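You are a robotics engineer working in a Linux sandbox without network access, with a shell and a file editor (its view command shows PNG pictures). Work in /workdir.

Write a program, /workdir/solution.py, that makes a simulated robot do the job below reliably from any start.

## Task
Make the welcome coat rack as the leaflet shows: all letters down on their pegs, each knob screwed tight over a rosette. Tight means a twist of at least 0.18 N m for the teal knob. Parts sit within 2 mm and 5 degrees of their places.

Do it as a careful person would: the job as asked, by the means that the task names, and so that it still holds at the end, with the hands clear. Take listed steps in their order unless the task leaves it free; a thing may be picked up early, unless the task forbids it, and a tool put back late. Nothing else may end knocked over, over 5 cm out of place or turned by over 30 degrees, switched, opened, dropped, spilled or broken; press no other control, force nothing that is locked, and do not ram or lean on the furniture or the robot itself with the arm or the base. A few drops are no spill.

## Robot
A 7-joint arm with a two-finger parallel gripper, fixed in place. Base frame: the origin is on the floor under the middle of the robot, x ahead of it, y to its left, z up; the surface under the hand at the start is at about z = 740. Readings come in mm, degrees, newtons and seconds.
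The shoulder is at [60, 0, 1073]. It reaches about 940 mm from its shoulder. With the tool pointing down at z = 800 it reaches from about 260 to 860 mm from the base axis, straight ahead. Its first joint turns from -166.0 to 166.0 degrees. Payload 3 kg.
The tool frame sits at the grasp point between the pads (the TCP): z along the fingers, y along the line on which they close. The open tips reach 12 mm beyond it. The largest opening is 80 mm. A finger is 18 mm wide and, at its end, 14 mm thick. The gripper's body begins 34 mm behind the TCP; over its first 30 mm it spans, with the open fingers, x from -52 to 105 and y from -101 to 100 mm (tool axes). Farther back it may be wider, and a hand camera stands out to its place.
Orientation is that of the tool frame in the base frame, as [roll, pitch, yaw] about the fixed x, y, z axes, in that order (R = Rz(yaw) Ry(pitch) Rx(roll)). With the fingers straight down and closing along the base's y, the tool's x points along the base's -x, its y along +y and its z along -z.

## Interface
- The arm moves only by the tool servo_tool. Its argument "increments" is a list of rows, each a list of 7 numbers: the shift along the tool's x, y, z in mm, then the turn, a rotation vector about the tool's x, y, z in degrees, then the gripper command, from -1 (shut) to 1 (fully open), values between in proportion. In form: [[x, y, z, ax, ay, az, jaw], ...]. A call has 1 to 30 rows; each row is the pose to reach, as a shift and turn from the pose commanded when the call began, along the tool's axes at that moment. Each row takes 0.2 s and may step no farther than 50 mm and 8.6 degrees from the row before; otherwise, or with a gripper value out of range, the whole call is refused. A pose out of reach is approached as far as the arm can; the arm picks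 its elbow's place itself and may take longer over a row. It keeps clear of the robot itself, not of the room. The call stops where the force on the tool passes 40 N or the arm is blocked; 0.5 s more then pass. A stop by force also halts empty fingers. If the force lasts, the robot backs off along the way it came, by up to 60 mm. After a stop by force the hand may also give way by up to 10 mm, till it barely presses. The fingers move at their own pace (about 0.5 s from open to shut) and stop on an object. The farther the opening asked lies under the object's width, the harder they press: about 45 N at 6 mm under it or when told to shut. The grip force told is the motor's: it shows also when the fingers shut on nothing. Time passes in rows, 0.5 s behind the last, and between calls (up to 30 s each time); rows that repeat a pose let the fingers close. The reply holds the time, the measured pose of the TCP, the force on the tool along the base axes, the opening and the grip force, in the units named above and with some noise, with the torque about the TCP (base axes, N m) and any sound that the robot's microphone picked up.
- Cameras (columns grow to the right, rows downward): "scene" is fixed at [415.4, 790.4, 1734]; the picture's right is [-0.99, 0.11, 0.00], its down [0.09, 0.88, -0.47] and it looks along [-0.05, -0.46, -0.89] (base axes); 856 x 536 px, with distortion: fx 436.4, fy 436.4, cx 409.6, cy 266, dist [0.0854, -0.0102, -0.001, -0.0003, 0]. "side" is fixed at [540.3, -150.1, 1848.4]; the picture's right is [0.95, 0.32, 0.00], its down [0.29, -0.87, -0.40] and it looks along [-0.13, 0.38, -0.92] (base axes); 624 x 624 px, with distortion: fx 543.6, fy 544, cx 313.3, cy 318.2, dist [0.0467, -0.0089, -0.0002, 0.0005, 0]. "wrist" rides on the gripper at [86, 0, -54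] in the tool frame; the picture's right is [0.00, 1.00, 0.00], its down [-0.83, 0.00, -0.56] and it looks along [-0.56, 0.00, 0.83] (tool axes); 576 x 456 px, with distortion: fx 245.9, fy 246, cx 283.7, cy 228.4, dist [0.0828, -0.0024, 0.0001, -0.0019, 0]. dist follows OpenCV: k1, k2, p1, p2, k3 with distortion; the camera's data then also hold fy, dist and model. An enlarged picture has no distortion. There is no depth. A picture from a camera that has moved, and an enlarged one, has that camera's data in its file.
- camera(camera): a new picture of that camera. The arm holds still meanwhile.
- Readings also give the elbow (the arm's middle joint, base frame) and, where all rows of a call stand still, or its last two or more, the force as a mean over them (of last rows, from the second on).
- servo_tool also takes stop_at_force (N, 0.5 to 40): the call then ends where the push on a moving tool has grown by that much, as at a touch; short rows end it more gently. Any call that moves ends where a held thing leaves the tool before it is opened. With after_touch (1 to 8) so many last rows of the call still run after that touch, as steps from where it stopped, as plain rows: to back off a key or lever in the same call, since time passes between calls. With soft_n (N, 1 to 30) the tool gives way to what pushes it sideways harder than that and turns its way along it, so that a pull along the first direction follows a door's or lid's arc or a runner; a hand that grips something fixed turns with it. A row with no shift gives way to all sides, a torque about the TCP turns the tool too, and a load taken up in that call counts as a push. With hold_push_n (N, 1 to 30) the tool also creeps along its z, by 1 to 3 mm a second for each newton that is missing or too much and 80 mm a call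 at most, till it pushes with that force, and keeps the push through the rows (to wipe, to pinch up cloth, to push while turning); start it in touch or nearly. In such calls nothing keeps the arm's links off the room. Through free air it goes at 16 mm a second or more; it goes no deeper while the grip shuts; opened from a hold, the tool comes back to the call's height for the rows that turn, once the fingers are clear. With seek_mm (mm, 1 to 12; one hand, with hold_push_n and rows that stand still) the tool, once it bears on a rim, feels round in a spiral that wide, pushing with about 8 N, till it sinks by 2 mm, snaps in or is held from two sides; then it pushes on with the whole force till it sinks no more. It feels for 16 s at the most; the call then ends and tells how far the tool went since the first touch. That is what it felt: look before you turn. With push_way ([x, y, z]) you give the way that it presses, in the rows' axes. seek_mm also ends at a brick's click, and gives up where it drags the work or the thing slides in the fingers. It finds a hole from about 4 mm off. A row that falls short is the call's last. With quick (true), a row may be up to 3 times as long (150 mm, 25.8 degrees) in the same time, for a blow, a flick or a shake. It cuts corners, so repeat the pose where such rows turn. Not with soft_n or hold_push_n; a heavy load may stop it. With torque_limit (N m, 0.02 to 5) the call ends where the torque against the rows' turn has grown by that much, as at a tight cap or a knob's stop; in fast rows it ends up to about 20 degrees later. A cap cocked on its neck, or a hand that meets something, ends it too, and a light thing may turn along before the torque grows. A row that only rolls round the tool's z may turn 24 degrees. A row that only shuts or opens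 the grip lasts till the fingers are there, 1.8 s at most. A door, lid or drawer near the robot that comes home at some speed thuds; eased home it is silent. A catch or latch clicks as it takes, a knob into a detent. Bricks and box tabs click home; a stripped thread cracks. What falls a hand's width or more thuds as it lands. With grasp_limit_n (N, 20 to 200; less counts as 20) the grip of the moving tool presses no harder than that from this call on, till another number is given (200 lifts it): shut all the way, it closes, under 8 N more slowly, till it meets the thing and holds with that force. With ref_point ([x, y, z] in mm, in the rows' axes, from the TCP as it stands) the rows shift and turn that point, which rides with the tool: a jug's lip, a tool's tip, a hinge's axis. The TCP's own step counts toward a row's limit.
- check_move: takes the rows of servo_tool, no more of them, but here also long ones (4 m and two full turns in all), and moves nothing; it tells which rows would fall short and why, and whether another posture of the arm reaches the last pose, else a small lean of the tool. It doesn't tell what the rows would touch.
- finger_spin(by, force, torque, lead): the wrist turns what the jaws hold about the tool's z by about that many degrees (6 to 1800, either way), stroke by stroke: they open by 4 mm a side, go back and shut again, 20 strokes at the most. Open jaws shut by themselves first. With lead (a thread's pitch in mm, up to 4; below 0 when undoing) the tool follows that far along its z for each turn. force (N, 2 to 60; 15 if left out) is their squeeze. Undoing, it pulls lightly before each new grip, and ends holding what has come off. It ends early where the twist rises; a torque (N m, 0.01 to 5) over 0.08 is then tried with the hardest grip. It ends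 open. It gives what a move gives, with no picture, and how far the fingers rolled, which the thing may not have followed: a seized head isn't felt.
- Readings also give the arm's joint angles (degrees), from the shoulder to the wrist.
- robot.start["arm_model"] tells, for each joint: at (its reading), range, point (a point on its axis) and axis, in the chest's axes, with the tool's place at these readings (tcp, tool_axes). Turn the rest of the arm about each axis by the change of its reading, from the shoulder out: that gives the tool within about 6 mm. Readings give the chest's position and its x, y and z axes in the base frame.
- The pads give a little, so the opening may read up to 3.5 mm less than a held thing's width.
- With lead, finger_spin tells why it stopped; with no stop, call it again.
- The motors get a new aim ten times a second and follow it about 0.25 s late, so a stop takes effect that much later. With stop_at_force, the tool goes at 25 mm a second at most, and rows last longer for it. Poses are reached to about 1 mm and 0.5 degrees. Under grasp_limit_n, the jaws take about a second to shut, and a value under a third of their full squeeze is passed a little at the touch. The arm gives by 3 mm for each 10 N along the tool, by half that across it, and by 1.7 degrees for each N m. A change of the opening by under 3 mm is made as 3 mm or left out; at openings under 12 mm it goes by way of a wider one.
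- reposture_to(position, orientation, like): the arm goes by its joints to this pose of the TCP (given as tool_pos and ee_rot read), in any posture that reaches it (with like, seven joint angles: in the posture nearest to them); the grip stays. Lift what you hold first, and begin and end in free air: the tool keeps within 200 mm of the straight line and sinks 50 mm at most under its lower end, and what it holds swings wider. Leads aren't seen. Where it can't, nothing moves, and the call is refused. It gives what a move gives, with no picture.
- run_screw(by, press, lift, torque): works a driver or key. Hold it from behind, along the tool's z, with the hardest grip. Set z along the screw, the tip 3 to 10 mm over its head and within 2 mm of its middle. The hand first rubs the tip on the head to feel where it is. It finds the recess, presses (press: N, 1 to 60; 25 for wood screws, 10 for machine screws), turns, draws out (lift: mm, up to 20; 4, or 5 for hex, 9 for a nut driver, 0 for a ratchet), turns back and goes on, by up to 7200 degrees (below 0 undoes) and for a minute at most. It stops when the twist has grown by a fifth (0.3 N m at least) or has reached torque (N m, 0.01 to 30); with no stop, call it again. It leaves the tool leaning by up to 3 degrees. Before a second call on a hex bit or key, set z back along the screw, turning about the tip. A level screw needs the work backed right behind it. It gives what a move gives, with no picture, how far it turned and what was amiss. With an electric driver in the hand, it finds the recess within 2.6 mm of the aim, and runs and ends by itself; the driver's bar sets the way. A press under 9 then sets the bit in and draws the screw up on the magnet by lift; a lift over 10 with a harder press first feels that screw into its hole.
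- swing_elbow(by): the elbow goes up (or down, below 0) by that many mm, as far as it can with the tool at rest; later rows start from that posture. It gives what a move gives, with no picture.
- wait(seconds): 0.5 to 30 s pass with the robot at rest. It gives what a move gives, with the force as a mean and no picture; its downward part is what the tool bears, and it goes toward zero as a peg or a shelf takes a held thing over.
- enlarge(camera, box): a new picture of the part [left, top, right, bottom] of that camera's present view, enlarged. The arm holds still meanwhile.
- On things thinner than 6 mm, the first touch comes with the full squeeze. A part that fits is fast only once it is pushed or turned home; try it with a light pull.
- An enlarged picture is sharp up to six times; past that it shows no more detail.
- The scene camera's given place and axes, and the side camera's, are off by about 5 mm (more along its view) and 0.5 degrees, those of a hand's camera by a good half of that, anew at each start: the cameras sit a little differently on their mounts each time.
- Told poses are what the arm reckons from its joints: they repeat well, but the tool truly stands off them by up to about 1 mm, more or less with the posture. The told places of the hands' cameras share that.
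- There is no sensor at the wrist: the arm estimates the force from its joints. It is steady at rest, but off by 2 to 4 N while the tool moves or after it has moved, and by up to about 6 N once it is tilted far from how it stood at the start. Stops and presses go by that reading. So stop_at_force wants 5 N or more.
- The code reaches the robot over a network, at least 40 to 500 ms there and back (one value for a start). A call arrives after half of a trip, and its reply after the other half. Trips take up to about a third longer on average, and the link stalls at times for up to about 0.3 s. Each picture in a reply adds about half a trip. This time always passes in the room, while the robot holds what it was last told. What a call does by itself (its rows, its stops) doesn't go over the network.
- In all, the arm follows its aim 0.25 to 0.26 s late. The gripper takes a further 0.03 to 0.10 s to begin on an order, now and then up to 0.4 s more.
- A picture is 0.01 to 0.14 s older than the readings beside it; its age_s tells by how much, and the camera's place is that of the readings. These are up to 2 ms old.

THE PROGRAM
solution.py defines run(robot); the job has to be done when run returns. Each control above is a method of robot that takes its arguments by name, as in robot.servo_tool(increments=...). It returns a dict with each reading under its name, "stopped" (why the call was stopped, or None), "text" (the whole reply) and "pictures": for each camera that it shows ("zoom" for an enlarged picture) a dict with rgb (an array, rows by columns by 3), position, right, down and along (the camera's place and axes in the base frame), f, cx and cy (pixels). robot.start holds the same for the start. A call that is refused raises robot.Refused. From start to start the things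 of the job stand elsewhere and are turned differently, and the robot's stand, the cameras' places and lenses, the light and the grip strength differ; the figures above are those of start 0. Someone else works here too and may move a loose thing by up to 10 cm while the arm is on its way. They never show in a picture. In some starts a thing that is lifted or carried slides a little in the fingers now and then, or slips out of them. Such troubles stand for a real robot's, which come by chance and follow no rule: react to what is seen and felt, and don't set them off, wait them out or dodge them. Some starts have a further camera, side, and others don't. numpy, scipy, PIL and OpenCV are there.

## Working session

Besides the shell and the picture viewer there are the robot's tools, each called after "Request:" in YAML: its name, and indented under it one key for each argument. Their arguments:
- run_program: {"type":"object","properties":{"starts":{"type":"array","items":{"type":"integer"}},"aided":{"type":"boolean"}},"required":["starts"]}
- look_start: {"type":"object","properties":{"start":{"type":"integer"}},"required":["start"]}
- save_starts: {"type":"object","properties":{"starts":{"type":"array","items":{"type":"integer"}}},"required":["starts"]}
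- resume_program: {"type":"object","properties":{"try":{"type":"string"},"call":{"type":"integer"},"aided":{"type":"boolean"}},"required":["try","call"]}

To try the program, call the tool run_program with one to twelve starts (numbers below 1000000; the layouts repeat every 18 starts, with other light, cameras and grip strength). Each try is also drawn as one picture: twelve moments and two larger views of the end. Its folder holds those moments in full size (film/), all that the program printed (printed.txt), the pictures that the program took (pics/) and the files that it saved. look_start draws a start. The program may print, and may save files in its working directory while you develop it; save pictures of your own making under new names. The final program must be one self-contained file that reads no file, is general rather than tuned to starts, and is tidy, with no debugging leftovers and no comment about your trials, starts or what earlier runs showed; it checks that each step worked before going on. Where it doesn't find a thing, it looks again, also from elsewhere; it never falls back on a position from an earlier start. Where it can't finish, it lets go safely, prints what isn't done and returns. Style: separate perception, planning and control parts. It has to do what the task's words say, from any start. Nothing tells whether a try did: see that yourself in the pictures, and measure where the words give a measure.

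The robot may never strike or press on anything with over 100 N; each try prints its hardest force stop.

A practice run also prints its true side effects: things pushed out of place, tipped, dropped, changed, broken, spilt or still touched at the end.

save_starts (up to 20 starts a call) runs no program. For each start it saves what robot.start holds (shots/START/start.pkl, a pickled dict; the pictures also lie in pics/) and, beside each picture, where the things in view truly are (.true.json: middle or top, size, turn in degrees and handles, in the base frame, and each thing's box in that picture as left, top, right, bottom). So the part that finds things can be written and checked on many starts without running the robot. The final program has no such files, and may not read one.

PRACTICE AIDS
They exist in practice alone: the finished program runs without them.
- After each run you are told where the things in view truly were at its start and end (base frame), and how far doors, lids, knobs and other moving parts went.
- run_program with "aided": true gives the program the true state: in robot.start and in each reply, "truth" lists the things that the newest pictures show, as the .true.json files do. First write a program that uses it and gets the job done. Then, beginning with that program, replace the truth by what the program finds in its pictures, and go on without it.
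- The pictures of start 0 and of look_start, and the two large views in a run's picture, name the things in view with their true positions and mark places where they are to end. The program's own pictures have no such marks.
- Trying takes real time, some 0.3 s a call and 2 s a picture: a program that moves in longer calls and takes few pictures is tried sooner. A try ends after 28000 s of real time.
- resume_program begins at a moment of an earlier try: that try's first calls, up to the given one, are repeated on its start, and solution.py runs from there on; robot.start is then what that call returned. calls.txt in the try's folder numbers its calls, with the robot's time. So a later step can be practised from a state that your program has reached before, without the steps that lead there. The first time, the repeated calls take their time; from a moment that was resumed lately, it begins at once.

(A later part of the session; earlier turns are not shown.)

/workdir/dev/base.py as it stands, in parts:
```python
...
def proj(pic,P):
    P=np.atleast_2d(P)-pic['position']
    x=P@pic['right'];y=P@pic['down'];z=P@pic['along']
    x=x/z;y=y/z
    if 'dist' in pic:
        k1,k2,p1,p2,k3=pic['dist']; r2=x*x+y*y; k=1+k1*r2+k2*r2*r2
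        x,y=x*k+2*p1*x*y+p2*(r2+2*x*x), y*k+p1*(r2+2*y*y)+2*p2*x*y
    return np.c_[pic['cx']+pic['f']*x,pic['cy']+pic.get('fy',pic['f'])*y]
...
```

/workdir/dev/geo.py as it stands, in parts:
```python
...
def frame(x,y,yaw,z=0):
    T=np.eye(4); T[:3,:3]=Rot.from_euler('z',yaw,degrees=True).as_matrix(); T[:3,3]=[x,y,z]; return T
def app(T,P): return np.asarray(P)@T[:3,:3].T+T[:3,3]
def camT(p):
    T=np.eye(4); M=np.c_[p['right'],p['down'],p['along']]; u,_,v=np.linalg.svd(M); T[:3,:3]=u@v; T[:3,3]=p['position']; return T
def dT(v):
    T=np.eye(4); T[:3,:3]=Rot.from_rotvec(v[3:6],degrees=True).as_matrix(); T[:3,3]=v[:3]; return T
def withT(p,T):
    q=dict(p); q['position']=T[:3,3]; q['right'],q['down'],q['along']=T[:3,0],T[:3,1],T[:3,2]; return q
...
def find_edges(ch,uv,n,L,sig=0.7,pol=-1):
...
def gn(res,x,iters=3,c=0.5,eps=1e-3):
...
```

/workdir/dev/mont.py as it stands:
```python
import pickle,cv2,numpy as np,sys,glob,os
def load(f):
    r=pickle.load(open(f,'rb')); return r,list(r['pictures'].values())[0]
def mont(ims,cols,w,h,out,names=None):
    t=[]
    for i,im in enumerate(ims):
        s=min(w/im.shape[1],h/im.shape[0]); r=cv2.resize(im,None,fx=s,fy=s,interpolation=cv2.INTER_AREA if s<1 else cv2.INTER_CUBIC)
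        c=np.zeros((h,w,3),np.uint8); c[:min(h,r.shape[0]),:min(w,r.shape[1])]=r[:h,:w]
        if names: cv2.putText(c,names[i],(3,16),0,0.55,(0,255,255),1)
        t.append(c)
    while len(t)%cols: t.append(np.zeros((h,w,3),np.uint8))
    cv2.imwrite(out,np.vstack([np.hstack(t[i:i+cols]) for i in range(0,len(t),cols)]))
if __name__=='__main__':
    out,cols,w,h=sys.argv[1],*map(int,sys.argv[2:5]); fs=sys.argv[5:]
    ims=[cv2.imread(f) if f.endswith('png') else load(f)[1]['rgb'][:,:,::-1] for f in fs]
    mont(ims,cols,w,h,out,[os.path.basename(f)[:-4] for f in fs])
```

```bash
cd /workdir; grep -v -E '^(chest|elbow|joints allow|time|moment|grip_force|finger_gap)' runs/005_start11/printed.txt | cut -c1-230 | head -90
```

```text
W grip [478.8, 455.2, 756.0] [-0.3, 0.5, 0.1] [-0.13, -0.16, -0.06] 55.4 37.0 []
lift [478.5, 455.0, 814.8] [0.3, 1.5, 0.1] [-0.1, -0.01, -0.02] 55.4 37.6 []
hover [568.3, 275.3, 800.1] [-0.2, -0.2, -0.4] [0.04, 0.0, 0.22] 55.4 36.7 []
  z794 [568.4, 275.3, 794.2] [0.0, 0.5, 0.1] [-0.2, -0.11, 0.13] 55.4 37.2 []
  z792 [568.4, 275.2, 793.4] [0.4, 1.2, 2.9] [-0.1, -0.09, 0.25] 55.4 36.7 []
  z790 [568.5, 275.3, 793.3] [-1.3, 0.0, 7.6] [-0.16, -0.16, 0.21] 55.4 37.1 []
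  z788 [568.5, 275.3, 793.3] [-1.3, 0.1, 11.4] [-0.11, -0.21, 0.16] 55.4 37.0 []
  z784 [568.0, 276.4, 784.8] [1.9, 4.0, 2.5] [-0.06, -0.03, 0.23] 55.2 36.1 []
  z780 [568.0, 276.3, 780.3] [1.6, 4.8, 0.6] [-0.26, 0.11, 0.15] 55.2 37.2 []
  z778.5 [568.0, 276.3, 778.9] [1.7, 4.5, 1.3] [-0.04, 0.03, 0.12] 55.2 37.1 []
  z777.5 [568.0, 276.3, 778.7] [1.6, 4.3, 1.6] [-0.03, 0.02, 0.12] 55.2 36.3 []
  z776.5 [568.2, 276.2, 778.0] [1.5, 2.9, 3.4] [0.08, 0.14, 0.18] 55.2 37.1 []
  z775.5 [568.3, 276.2, 778.0] [1.0, 2.6, 4.7] [0.06, 0.2, 0.18] 55.2 37.0 []
open [568.3, 276.2, 778.0] [1.6, 0.1, -0.1] [-0.08, 0.17, 0.2] 66.3 0.0 []
E grip [335.8, 416.6, 755.5] [0.0, 0.7, 0.2] [-0.18, 0.04, 0.09] 55.4 37.2 []
lift [335.7, 416.4, 814.9] [-0.6, 1.0, -0.4] [-0.2, -0.08, -0.06] 55.4 37.1 []
hover [569.2, 192.0, 799.8] [-0.3, -0.2, -0.1] [-0.06, -0.03, 0.08] 55.4 37.0 []
  z794 [569.4, 191.9, 793.9] [-1.1, 0.3, -0.2] [-0.05, -0.17, 0.08] 55.4 36.5 []
  z792 [569.1, 192.5, 792.0] [-0.3, 1.7, 1.0] [0.07, -0.12, 0.03] 55.4 36.9 []
  z790 [569.3, 192.7, 789.7] [0.7, 2.4, 1.1] [-0.18, -0.08, 0.07] 55.4 37.3 []
  z788 [569.4, 192.6, 788.1] [0.7, 1.2, 1.3] [-0.05, -0.04, 0.05] 55.4 36.9 []
  z784 [569.5, 192.7, 783.7] [1.2, 0.2, 0.9] [0.03, 0.0, 0.09] 55.4 37.3 []
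  z780 [569.7, 192.8, 780.3] [0.5, 3.1, 0.2] [-0.04, 0.01, 0.09] 55.4 37.0 []
  z778.5 [569.7, 192.6, 779.0] [-0.8, 3.9, 1.1] [-0.05, -0.17, 0.15] 55.4 36.8 []
  z777.5 [569.3, 192.6, 778.1] [1.4, 2.6, 0.9] [0.02, -0.14, 0.02] 55.4 36.9 []
  z776.5 [569.8, 192.6, 777.6] [1.1, 3.0, 2.3] [-0.01, -0.12, 0.06] 55.4 37.3 []
  z775.5 [569.5, 192.6, 777.6] [0.4, 2.6, 4.4] [-0.09, -0.03, 0.06] 55.4 37.1 []
open [569.5, 192.6, 777.7] [-0.8, 1.5, 0.9] [-0.19, -0.07, 0.09] 66.4 0.1 []
L grip [378.0, 572.2, 755.4] [0.1, 0.5, 0.6] [-0.12, 0.05, 0.0] 55.6 36.7 []
lift [377.4, 572.5, 815.3] [-0.5, 1.8, -0.3] [-0.17, -0.08, -0.09] 55.6 37.2 []
hover [570.1, 151.0, 800.1] [0.9, 0.1, 1.3] [-0.02, 0.04, 0.16] 55.6 37.1 []
  z794 [570.2, 150.5, 793.7] [-1.8, 0.3, -0.1] [0.01, -0.18, 0.24] 55.6 37.1 []
  z792 [569.7, 151.0, 792.3] [-0.6, 1.0, -0.4] [-0.18, -0.12, 0.12] 55.6 36.5 []
  z790 [570.0, 151.7, 791.7] [-1.1, 2.6, 2.0] [-0.04, -0.09, 0.12] 55.6 37.1 []
  z788 [569.8, 151.5, 788.4] [1.1, 2.6, 0.4] [-0.02, 0.09, 0.08] 55.6 36.9 []
  z784 [570.2, 151.5, 784.5] [-0.5, 4.3, 1.6] [-0.29, -0.05, 0.11] 55.6 37.1 []
  z780 [569.8, 151.6, 780.6] [1.6, 2.3, 1.9] [0.04, -0.03, 0.03] 55.6 37.2 []
  z778.5 [570.2, 151.4, 778.0] [1.0, 3.3, 2.1] [0.0, 0.03, 0.12] 55.6 36.8 []
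  z777.5 [570.2, 151.3, 778.0] [1.1, 3.3, 1.8] [0.01, 0.03, 0.1] 55.6 37.3 []
  z776.5 [570.1, 151.6, 777.5] [-0.8, 2.5, 3.1] [-0.03, 0.02, 0.08] 55.6 36.7 []
  z775.5 [569.9, 151.6, 777.5] [2.1, 1.9, 5.7] [-0.06, 0.11, 0.07] 55.6 36.7 []
open [569.9, 151.7, 777.5] [0.5, -0.6, 0.1] [0.05, -0.01, 0.08] 65.7 0.2 []
STOP time: 128.0
tool_pos: [571.5, 151.7, 774.4]
ee_rot: [180.0, 0.0, 92.3]
ft_force: [-0.3, 0.1, 2.0]
joint angles: [-56.9, 81.6, 74.7, 122.0, -90.9, 72.6, -208.2]
stops so far: 1, the hardest at 60 N
stopped in row 2: the force on the tool passed its limit at 60 N (the readings are from after the stop); the commanded pose is now the measured one
C grip [571.3, 152.1, 774.3] [0.8, -0.1, 0.0] [0.0, -0.06, 0.02] 55.8 37.3 ['stops so far: 1, the hardest at 60 N']
lift [596.2, 522.9, 814.6] [0.2, 0.6, 0.4] [-0.03, 0.04, 0.09] 55.6 36.4 ['stops so far: 1, the hardest at 60 N']
hover [591.9, 521.2, 793.8] [-0.4, 0.5, -0.2] [-0.04, -0.22, -0.01] 55.6 36.6 ['stops so far: 1, the hardest at 60 N']
  z794 [592.7, 520.4, 781.6] [-0.8, 0.1, -0.4] [0.02, -0.14, 0.08] 55.6 36.7 ['stops so far: 1, the hardest at 60 N']
  z792 [591.9, 521.9, 779.7] [0.7, -0.8, 0.2] [0.12, 0.1, 0.01] 55.6 36.6 ['stops so far: 1, the hardest at 60 N']
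  z790 [591.5, 522.5, 777.2] [0.3, 0.1, 0.5] [0.07, -0.07, 0.17] 55.6 36.8 ['stops so far: 1, the hardest at 60 N']
  z788 [592.2, 521.4, 775.0] [-1.5, 0.8, -0.1] [-0.03, -0.31, 0.06] 55.6 37.0 ['stops so far: 1, the hardest at 60 N']
  z784 [593.4, 520.2, 771.6] [-1.1, 0.4, -0.3] [-0.06, -0.18, 0.05] 55.6 37.0 ['stops so far: 1, the hardest at 60 N']
  z780 [592.2, 520.5, 768.5] [-0.9, 2.2, 3.7] [-0.19, 0.07, 0.17] 55.6 36.7 ['stops so far: 1, the hardest at 60 N']
  z778.5 [592.3, 520.5, 768.5] [-0.9, 1.7, 5.5] [-0.18, 0.11, 0.19] 55.6 36.2 ['stops so far: 1, the hardest at 60 N']
  z777.5 [592.5, 520.3, 768.4] [-1.3, 2.0, 7.8] [-0.17, 0.08, 0.05] 55.6 36.6 ['stops so far: 1, the hardest at 60 N']
  z776.5 [592.6, 520.3, 768.4] [-2.2, 1.8, 9.5] [-0.19, 0.12, 0.04] 55.6 37.0 ['stops so far: 1, the hardest at 60 N']
  z775.5 [592.8, 520.0, 768.5] [-3.0, 0.5, 10.9] [-0.23, 0.07, 0.12] 55.6 37.0 ['stops so far: 1, the hardest at 60 N']
open [592.9, 519.9, 768.5] [-1.9, 1.0, 0.6] [-0.17, -0.18, 0.09] 65.7 0.1 ['stops so far: 1, the hardest at 60 N']
O grip [205.4, 286.4, 740.1] [-0.5, 0.1, -0.1] [0.05, -0.22, 0.01] 0.0 28.8 ['stops so far: 1, the hardest at 60 N']
lift [204.9, 286.3, 799.8] [-1.0, 0.0, -1.3] [-0.02, -0.12, -0.04] 0.0 28.6 ['stops so far: 1, the hardest at 60 N']
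STOP time: 188.0
tool_pos: [754.8, 230.9, 800.9]
ee_rot: [-178.1, -6.6, -17.0]
ft_force: [-5.9, -1.7, 5.8]
joint angles: [-27.3, 82.1, 72.1, 80.7, -84.7, 69.7, -110.7]
stops so far: 2, the hardest at 60 N
stopped in row 2: the force on the tool passed its limit at 40 N (the readings are from after the stop); the commanded pose is now the measured one
STOP time: 193.6
tool_pos: [592.8, 54.0, 804.3]
ee_rot: [-177.7, -5.4, -16.5]
ft_force: [-0.2, -2.5, 0.7]
joint angles: [-68.6, 71.7, 73.6, 126.0, -88.8, 62.4, -108.1]
the forearm leant on something, up to 65 N
hardest press of base, trunk or arm so far: 64 N
stops so far: 3, the hardest at 60 N
stopped in row 7: the arm was blocked (forearm on something outside); the commanded pose is now the measured one
STOP time: 196.7
tool_pos: [583.0, 48.7, 801.7]
ee_rot: [-177.9, -5.7, -15.8]
ft_force: [-0.2, 0.1, 0.1]
joint angles: [-68.3, 65.1, 70.5, 128.2, -86.0, 56.2, -108.4]
the forearm leant on something, up to 41 N
hardest press of base, trunk or arm so far: 64 N
stops so far: 4, the hardest at 60 N
stopped in row 2: the arm was blocked; the commanded pose is now the measured one
```

View /workdir/runs/005_start11/film.png

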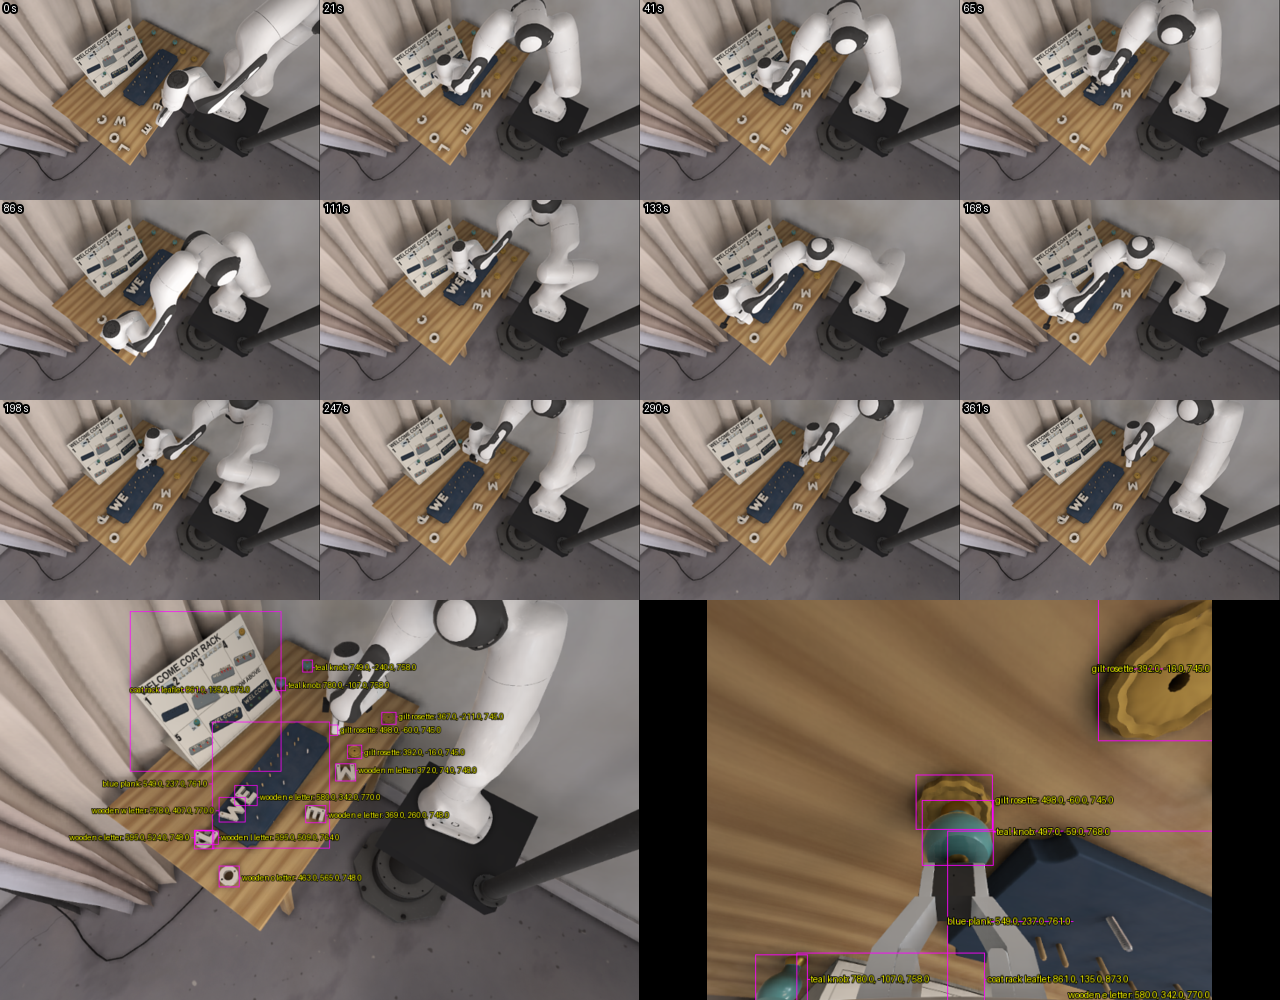

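```bash
cd /workdir/runs/005_start11; python3 ../../dev/mont.py /tmp/a.png 3 576 456 W_pre.pkl W_hov.pkl W_hovz.pkl E_hov.pkl E_hovz.pkl E_done.pkl R_grip.pkl K_grip.pkl K_hovz.pkl; grep -E "^(R|K) grip|open" printed.txt | cut -c1-100 | tail -4
```

```text
open [572.4, -15.6, 775.8] [0.0, -0.4, -0.6] [0.11, -0.1, 0.1] 66.0 0.1 ['hardest press of base, tru
R grip [470.3, -227.6, 753.3] [0.2, 0.5, 1.2] [-0.13, -0.07, 0.12] 45.2 37.6 ['hardest press of base
open [496.9, -60.8, 773.7] [-1.4, 0.9, 0.2] [-0.13, -0.18, 0.11] 60.3 0.1 ['hardest press of base, t
K grip [558.8, -249.8, 768.5] [-0.5, 0.4, 0.9] [-0.03, -0.04, 0.17] 34.8 37.2 ['hardest press of bas
```

View /tmp/a.png

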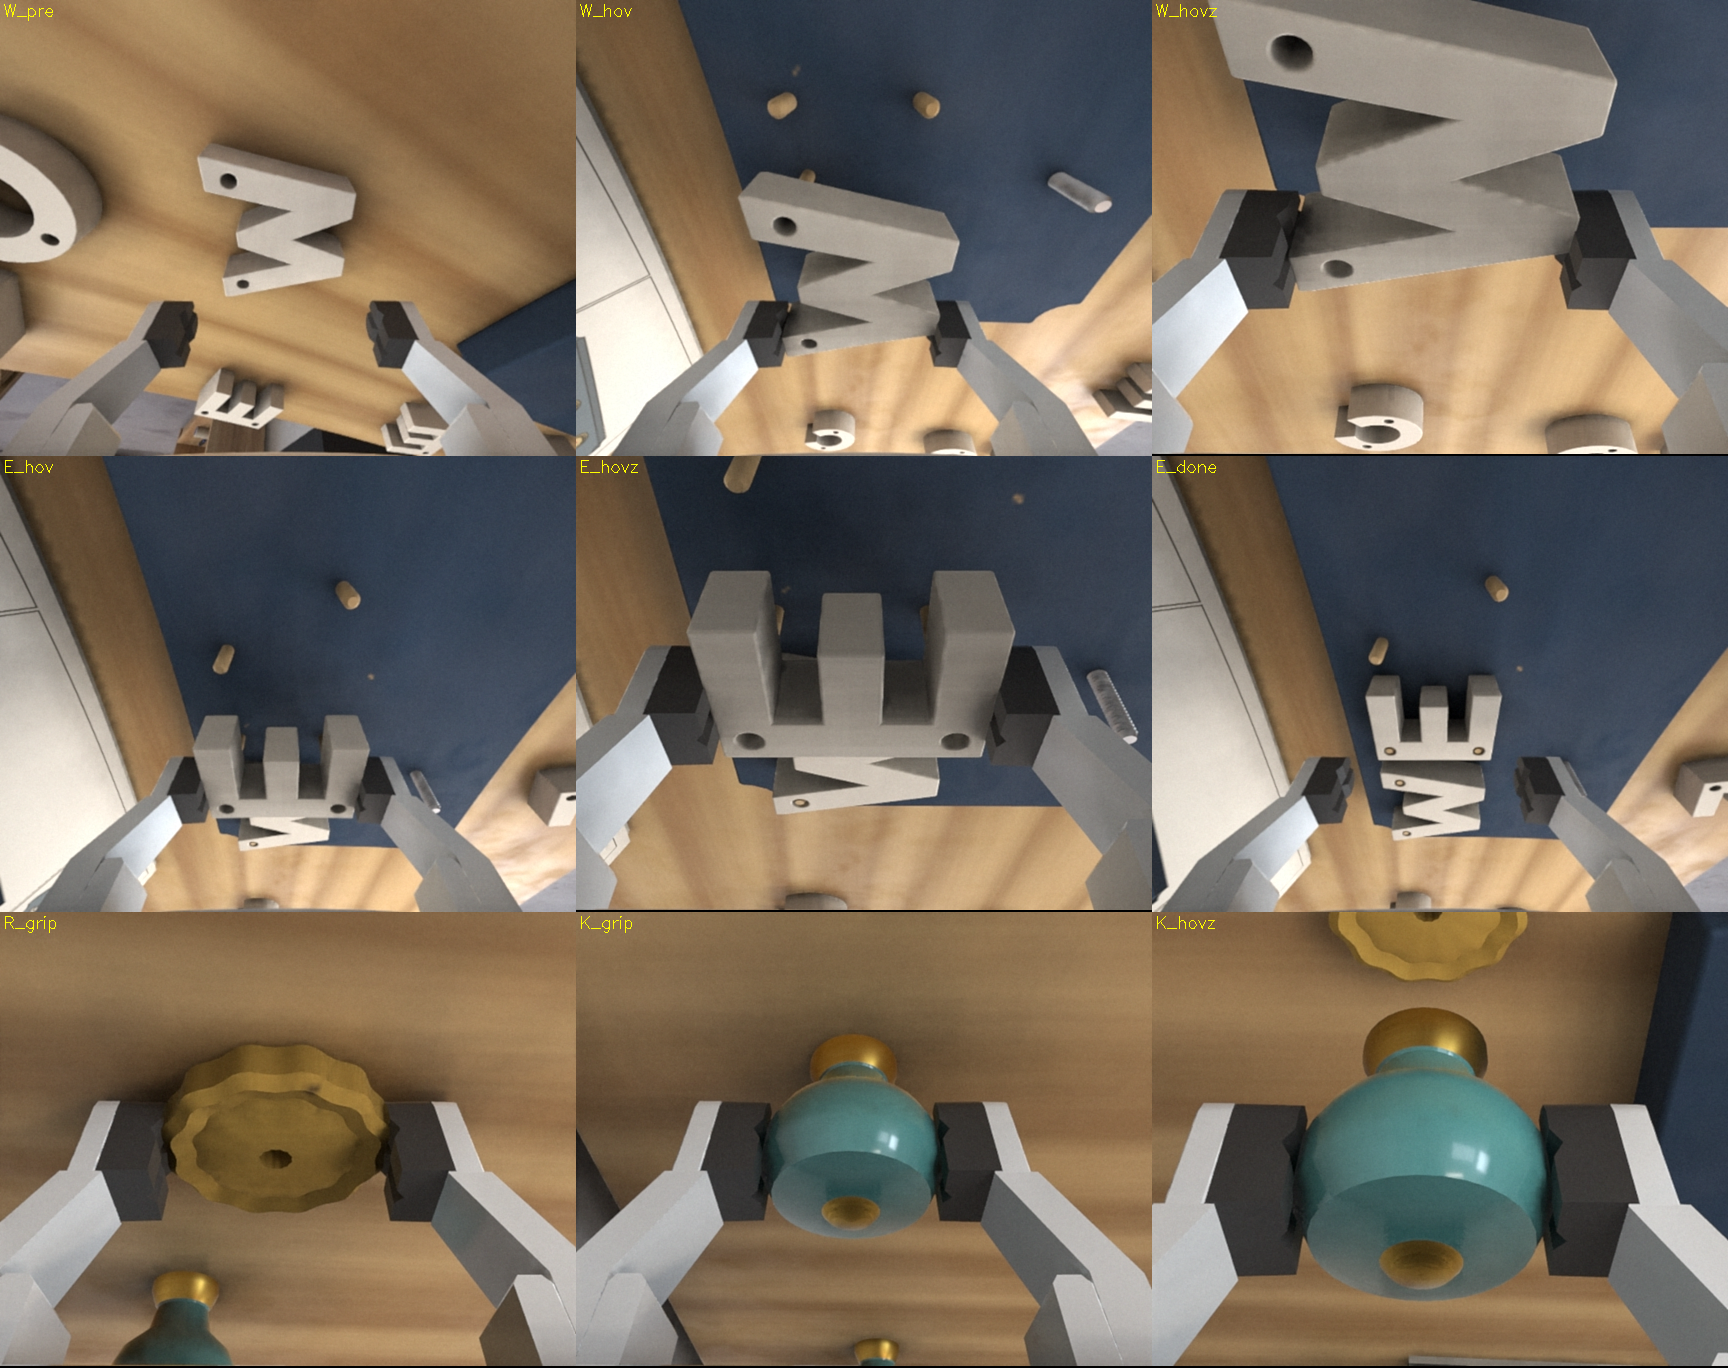

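```bash
mkdir -p /workdir/src; cd /workdir/src; cat > a_geometry.py <<'E'
"""Assembles the WELCOME coat rack: letters on their pegs, then rosettes, then knobs.

The file has five parts: geometry, shapes, perception, planning and control, and ends with the job
itself. Lengths are in mm, angles in degrees, and poses are 4 x 4 matrices in the base frame.
"""
import itertools
import math
from dataclasses import dataclass, field

import cv2
import numpy as np
from scipy.ndimage import gaussian_filter1d, map_coordinates
from scipy.spatial.transform import Rotation


# ======================================================================================
# Geometry
# ======================================================================================

UP = np.array([0.0, 0.0, 1.0])


def turn(rotvec):
    return Rotation.from_rotvec(np.asarray(rotvec, float), degrees=True).as_matrix()


def turn_vector(rotation):
    return Rotation.from_matrix(rotation).as_rotvec(degrees=True)


def make_pose(position, rotation=None):
    pose = np.eye(4)
    pose[:3, 3] = position
    if rotation is not None:
        pose[:3, :3] = rotation
    return pose


def level_pose(x, y, z, yaw=0.0):
    return make_pose([x, y, z], turn([0, 0, yaw]))


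def shifted(pose, shift):
    """The pose moved along the base axes."""
    return make_pose(pose[:3, 3] + shift, pose[:3, :3])


def nudged(pose, step):
    """The pose shifted along (step[:3]) and turned about (step[3:]) its own axes."""
    return pose @ make_pose(step[:3], turn(step[3:]))


def step_between(start, end):
    """The step by which nudged() takes start to end."""
    change = invert(start) @ end
    return np.r_[change[:3, 3], turn_vector(change[:3, :3])]


def invert(pose):
    return make_pose(-pose[:3, :3].T @ pose[:3, 3], pose[:3, :3].T)


def apply(pose, points):
    return np.asarray(points, float) @ pose[:3, :3].T + pose[:3, 3]


def unit(vectors):
    return vectors / np.maximum(np.linalg.norm(vectors, axis=-1, keepdims=True), 1e-9)


def heading(vector):
    return math.degrees(math.atan2(vector[1], vector[0]))


def angle_between(a, b):
    return math.degrees(math.acos(np.clip(unit(a) @ unit(b), -1, 1)))


def level_distance(a, b):
    return float(np.linalg.norm(a[:2, 3] - b[:2, 3]))


def at_height(points, z):
    return np.c_[points, np.full(len(points), float(z))]


def arc(rx, ry, start=0.0, end=360.0, count=48, centre=(0.0, 0.0)):
    angles = np.radians(np.linspace(start, end, count, endpoint=abs(end - start) < 360))
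    return np.c_[rx * np.cos(angles), ry * np.sin(angles)] + centre


def box_corners(xs, ys, zs):
    return np.array(list(itertools.product(xs, ys, zs)), float)


def along_loop(corners, spacing):
    """Evenly spaced places on a closed polygon, each as (side number, share of that side)."""
    lengths = np.linalg.norm(np.roll(corners, -1, axis=0) - corners, axis=1)
    ends = np.r_[0, np.cumsum(lengths)]
    places = np.arange(spacing / 2, ends[-1], spacing)
    side = np.searchsorted(ends, places, side="right") - 1
    return side, ((places - ends[side]) / lengths[side])[:, None]


def loop_points(corners, spacing):
    """Evenly spaced points of a closed polygon, with its direction at each."""
    side, share = along_loop(corners, spacing)
    steps = (np.roll(corners, -1, axis=0) - corners)[side]
    return corners[side] + share * steps, unit(steps)
E
cat > /tmp/fitshape.py <<'E'
import sys; sys.path.insert(0,'/workdir/dev')
from geo import *
D='/workdir/runs/003_start11/'
he=np.array([ 1.43,0.84,1.4,-0.09,-0.27,-0.04])
def L(n):
    r,p=load(D+n+'.pkl'); return withT(p,camT(p)@dT(he))
def arc(rx,ry,a,b,n,c=(0,0)):
    t=np.radians(np.linspace(a,b,n,endpoint=abs(b-a)<360)); return np.c_[rx*np.cos(t),ry*np.sin(t)]+c
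def mir(h): h=np.array(h,float); m=h[::-1]*[-1,1]; return np.vstack([h,m[np.abs(m[:,0])>1e-9]])
S={
'W':((499,466,29),lambda v:[mir([(0,v[0]),(v[1],v[9]),(v[2],v[9]),(v[3],v[10]),(v[4],v[10]),(v[5],v[6]),(v[7],v[8])])],[-5,10,21,35,22.5,13.8,-5.5,3.5,18.5,-28,28],[(-26.27,18.5),(26.27,18.5)],(-1.06,.14,-.11)),
'E1':((340,417,-3),lambda v:[np.array([(v[0],-v[1]),(v[2],-v[1]),(v[2],-v[3]),(v[4],-v[3]),(v[4],-v[5]),(v[6],-v[5]),(v[6],v[5]),(v[4],v[5]),(v[4],v[3]),(v[2],v[3]),(v[2],v[1]),(v[0],v[1])])],[-20,28,20,16.5,-7.5,5.75,14],[(-14,21.5),(-14,-21.5)],(-.3,-.73,-.28)),
'L':((378,584,95),lambda v:[np.array([(v[0],v[1]),(v[2],v[1]),(v[2],v[3]),(v[4],v[3]),(v[4],v[5]),(v[0],v[5])])],[-18.5,-28,18.5,-16,-6,28],[(-12.25,21.5),(11.25,-22)],(-.33,1.23,-.2)),
'C':((595,524,-20),lambda v:[np.vstack([arc(v[0],v[1],v[2],360-v[2],40,(v[6],0)),arc(v[3],v[4],360-v[5],v[5],30,(v[6],0))])],[25.5,27.7,32,13.3,15.3,32,0],[(0,21.5),(0,-21.5)],(2,-1.07,-.53)),
'O':((463,565,69),lambda v:[arc(v[0],v[1],0,360,48),arc(v[2],v[3],360,0,36)],[26.5,27.7,14,15.3],[(-20.5,0),(20.5,0)],(-.69,.5,.29)),
'M':((380,146,35),lambda v:[mir([(v[0],v[1]),(v[2],v[3]),(v[2],v[7]),(v[4],v[7]),(v[4],v[8]),(v[5],v[8]),(0,v[6])])],[3,-17,17.3,7,30,15.5,2.5,-28,28],[(-23.5,-21.5),(23.5,-21.5)],(-1.59,.2,-.43)),
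}
for n,(c,f,v0,holes,off) in S.items():
    pics=[L(f'{n}_{i}') for i in range(4)]
    chs=[(p['rgb'][...,2].astype(np.float32)/255)**2.2*255 for p in pics]
    T0=frame(*c,756)@frame(*off)
    nv=len(v0); x0=np.r_[v0,3.0,np.zeros(4*6)]; x=x0.copy()
    def pts(x):
        loops=f(x[:nv])+[arc(x[nv],x[nv],360,0,16,h) for h in holes]; P=[];Tn=[]
        for l,l0 in zip(loops,f(x0[:nv])+[arc(3,3,360,0,16,h) for h in holes]):
            for i in range(len(l)):
                a,b=l[i],l[(i+1)%len(l)]; d=np.linalg.norm(l0[(i+1)%len(l)]-l0[i])
                ts=np.linspace(1.5/d,1-1.5/d,int(d)) if d>5.5 else [0.5]
                for t in ts: P.append(a+(b-a)*t); Tn.append((b-a)/np.linalg.norm(b-a))
        P=np.array(P);Tn=np.array(Tn); return np.c_[P,0*P[:,0]],np.c_[Tn,0*P[:,0]]
    for Lm in (1.2,0.6,0.5):
        P,Tn=pts(x); obs=[]
        for i,p in enumerate(pics):
            T=T0@dT(x[nv+1+6*i:][:6]); uv=proj(p,app(T,P)); d=proj(p,app(T,P+.1*Tn))-uv; d/=np.linalg.norm(d,axis=1)[:,None]
            nn=np.c_[-d[:,1],d[:,0]]
            t,g,ok=find_edges(chs[i],uv,nn,Lm*p['f']/160); ok&=g>4
            obs.append((ok,nn[ok],(uv+t[:,None]*nn)[ok]))
        def res(x):
            P,_=pts(x); r=[]
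            for i,p in enumerate(pics):
                ok,nn,q=obs[i]; r.append(((proj(p,app(T0@dT(x[nv+1+6*i:][:6]),P[ok]))-q)*nn).sum(1))
            r.append((x[nv+1:].reshape(4,6)/[1,1,.15,.05,.05,1]).ravel())
            return np.concatenate(r)
        res.nprior=24; x,r=gn(res,x,2,c=0.3)
    print(n,x[:nv+1].round(2).tolist(),np.median(abs(r)).round(2),x[nv+1:].reshape(4,6).mean(0).round(2))
E
python3 /tmp/fitshape.py
```

```text
W [-4.65, 10.16, 21.04, 35.44, 22.28, 13.89, -4.42, 3.75, 18.46, -27.67, 27.75, 3.12] 0.16 [-0.07  0.07 -0.   -0.01 -0.   -0.02]
E1 [-20.35, 27.75, 19.27, 16.15, -7.7, 5.8, 13.33, 3.12] 0.29 [ 0.   -0.06 -0.02  0.   -0.01 -0.04]
L [-18.55, -27.76, 18.01, -16.02, -5.91, 27.8, 3.11] 0.21 [-0.11 -0.03 -0.01 -0.01  0.01 -0.05]
C [25.72, 27.78, 31.35, 13.19, 15.13, 29.95, -0.02, 3.09] 0.26 [-0.02 -0.04 -0.02  0.   -0.    0.14]
O [26.85, 27.82, 14.09, 15.1, 3.03] 0.2 [-0.05 -0.04 -0.02  0.   -0.   -0.01]
M [3.06, -17.26, 17.04, 5.85, 29.82, 15.22, 2.37, -27.77, 27.69, 3.1] 0.16 [ 0.11 -0.03 -0.02 -0.02 -0.    0.01]
```

```bash
cd /workdir && ls -la . src dev runs shots | head -100 && cat src/a_geometry.py
```

```text
.:
total 44
drwxr-xr-x  8 agent agent 4096 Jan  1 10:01 .
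drwxr-xr-x 22 root  root  4096 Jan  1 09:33 ..
drwxr-xr-x  2 agent agent 4096 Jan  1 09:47 dev
drwxr-xr-x  2 agent agent 4096 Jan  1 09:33 pics
drwxr-xr-x  6 agent agent 4096 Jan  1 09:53 runs
drwxr-xr-x 20 agent agent 4096 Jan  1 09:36 shots
-rw-r--r--  1 agent agent 7238 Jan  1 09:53 solution.py
drwxr-xr-x  2 agent agent 4096 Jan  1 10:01 src
drwxr-xr-x  3 agent agent 4096 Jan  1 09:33 start0
-rw-r--r--  1 agent agent  241 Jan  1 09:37 truth.py

dev:
total 28
drwxr-xr-x 2 agent agent 4096 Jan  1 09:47 .
drwxr-xr-x 8 agent agent 4096 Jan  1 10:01 ..
-rw-r--r-- 1 agent agent 3682 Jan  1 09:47 ba_plank.pkl
-rw-r--r-- 1 agent agent 3147 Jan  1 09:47 ba_plank.py
-rw-r--r-- 1 agent agent 3079 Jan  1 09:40 base.py
-rw-r--r-- 1 agent agent 2555 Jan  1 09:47 geo.py
-rw-r--r-- 1 agent agent  918 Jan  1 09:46 mont.py

runs:
total 24
drwxr-xr-x 6 agent agent 4096 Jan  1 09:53 .
drwxr-xr-x 8 agent agent 4096 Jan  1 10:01 ..
drwxr-xr-x 4 agent agent 4096 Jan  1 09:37 002_start6
drwxr-xr-x 4 agent agent 4096 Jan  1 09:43 003_start11
drwxr-xr-x 4 agent agent 4096 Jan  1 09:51 004_start17
drwxr-xr-x 4 agent agent 4096 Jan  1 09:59 005_start11

shots:
total 80
drwxr-xr-x 20 agent agent 4096 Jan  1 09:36 .
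drwxr-xr-x  8 agent agent 4096 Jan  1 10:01 ..
drwxr-xr-x  3 agent agent 4096 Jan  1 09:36 0
drwxr-xr-x  3 agent agent 4096 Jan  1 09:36 1
drwxr-xr-x  3 agent agent 4096 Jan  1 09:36 10
drwxr-xr-x  3 agent agent 4096 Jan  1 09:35 11
drwxr-xr-x  3 agent agent 4096 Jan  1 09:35 12
drwxr-xr-x  3 agent agent 4096 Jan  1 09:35 13
drwxr-xr-x  3 agent agent 4096 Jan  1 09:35 14
drwxr-xr-x  3 agent agent 4096 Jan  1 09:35 15
drwxr-xr-x  3 agent agent 4096 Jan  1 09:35 16
drwxr-xr-x  3 agent agent 4096 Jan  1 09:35 17
drwxr-xr-x  3 agent agent 4096 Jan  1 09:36 2
drwxr-xr-x  3 agent agent 4096 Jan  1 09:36 3
drwxr-xr-x  3 agent agent 4096 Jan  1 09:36 4
drwxr-xr-x  3 agent agent 4096 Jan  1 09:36 5
drwxr-xr-x  3 agent agent 4096 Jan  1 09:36 6
drwxr-xr-x  3 agent agent 4096 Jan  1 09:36 7
drwxr-xr-x  3 agent agent 4096 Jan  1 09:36 8
drwxr-xr-x  3 agent agent 4096 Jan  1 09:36 9

src:
total 12
drwxr-xr-x 2 agent agent 4096 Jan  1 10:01 .
drwxr-xr-x 8 agent agent 4096 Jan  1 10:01 ..
-rw-r--r-- 1 agent agent 3310 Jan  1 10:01 a_geometry.py
"""Assembles the WELCOME coat rack: letters on their pegs, then rosettes, then knobs.

The file has five parts: geometry, shapes, perception, planning and control, and ends with the job
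itself. Lengths are in mm, angles in degrees, and poses are 4 x 4 matrices in the base frame.
"""
import itertools
import math
from dataclasses import dataclass, field

import cv2
import numpy as np
from scipy.ndimage import gaussian_filter1d, map_coordinates
from scipy.spatial.transform import Rotation


# ======================================================================================
# Geometry
# ======================================================================================

UP = np.array([0.0, 0.0, 1.0])


def turn(rotvec):
    return Rotation.from_rotvec(np.asarray(rotvec, float), degrees=True).as_matrix()


def turn_vector(rotation):
    return Rotation.from_matrix(rotation).as_rotvec(degrees=True)


def make_pose(position, rotation=None):
    pose = np.eye(4)
    pose[:3, 3] = position
    if rotation is not None:
        pose[:3, :3] = rotation
    return pose


def level_pose(x, y, z, yaw=0.0):
    return make_pose([x, y, z], turn([0, 0, yaw]))


def shifted(pose, shift):
    """The pose moved along the base axes."""
    return make_pose(pose[:3, 3] + shift, pose[:3, :3])


def nudged(pose, step):
    """The pose shifted along (step[:3]) and turned about (step[3:]) its own axes."""
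    return pose @ make_pose(step[:3], turn(step[3:]))


def step_between(start, end):
    """The step by which nudged() takes start to end."""
    change = invert(start) @ end
    return np.r_[change[:3, 3], turn_vector(change[:3, :3])]


def invert(pose):
    return make_pose(-pose[:3, :3].T @ pose[:3, 3], pose[:3, :3].T)


def apply(pose, points):
    return np.asarray(points, float) @ pose[:3, :3].T + pose[:3, 3]


def unit(vectors):
    return vectors / np.maximum(np.linalg.norm(vectors, axis=-1, keepdims=True), 1e-9)


def heading(vector):
    return math.degrees(math.atan2(vector[1], vector[0]))


def angle_between(a, b):
    return math.degrees(math.acos(np.clip(unit(a) @ unit(b), -1, 1)))


def level_distance(a, b):
    return float(np.linalg.norm(a[:2, 3] - b[:2, 3]))


def at_height(points, z):
    return np.c_[points, np.full(len(points), float(z))]


def arc(rx, ry, start=0.0, end=360.0, count=48, centre=(0.0, 0.0)):
    angles = np.radians(np.linspace(start, end, count, endpoint=abs(end - start) < 360))
    return np.c_[rx * np.cos(angles), ry * np.sin(angles)] + centre


def box_corners(xs, ys, zs):
    return np.array(list(itertools.product(xs, ys, zs)), float)


def along_loop(corners, spacing):
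    """Evenly spaced places on a closed polygon, each as (side number, share of that side)."""
    lengths = np.linalg.norm(np.roll(corners, -1, axis=0) - corners, axis=1)
    ends = np.r_[0, np.cumsum(lengths)]
    places = np.arange(spacing / 2, ends[-1], spacing)
    side = np.searchsorted(ends, places, side="right") - 1
    return side, ((places - ends[side]) / lengths[side])[:, None]


def loop_points(corners, spacing):
    """Evenly spaced points of a closed polygon, with its direction at each."""
    side, share = along_loop(corners, spacing)
    steps = (np.roll(corners, -1, axis=0) - corners)[side]
    return corners[side] + share * steps, unit(steps)
```

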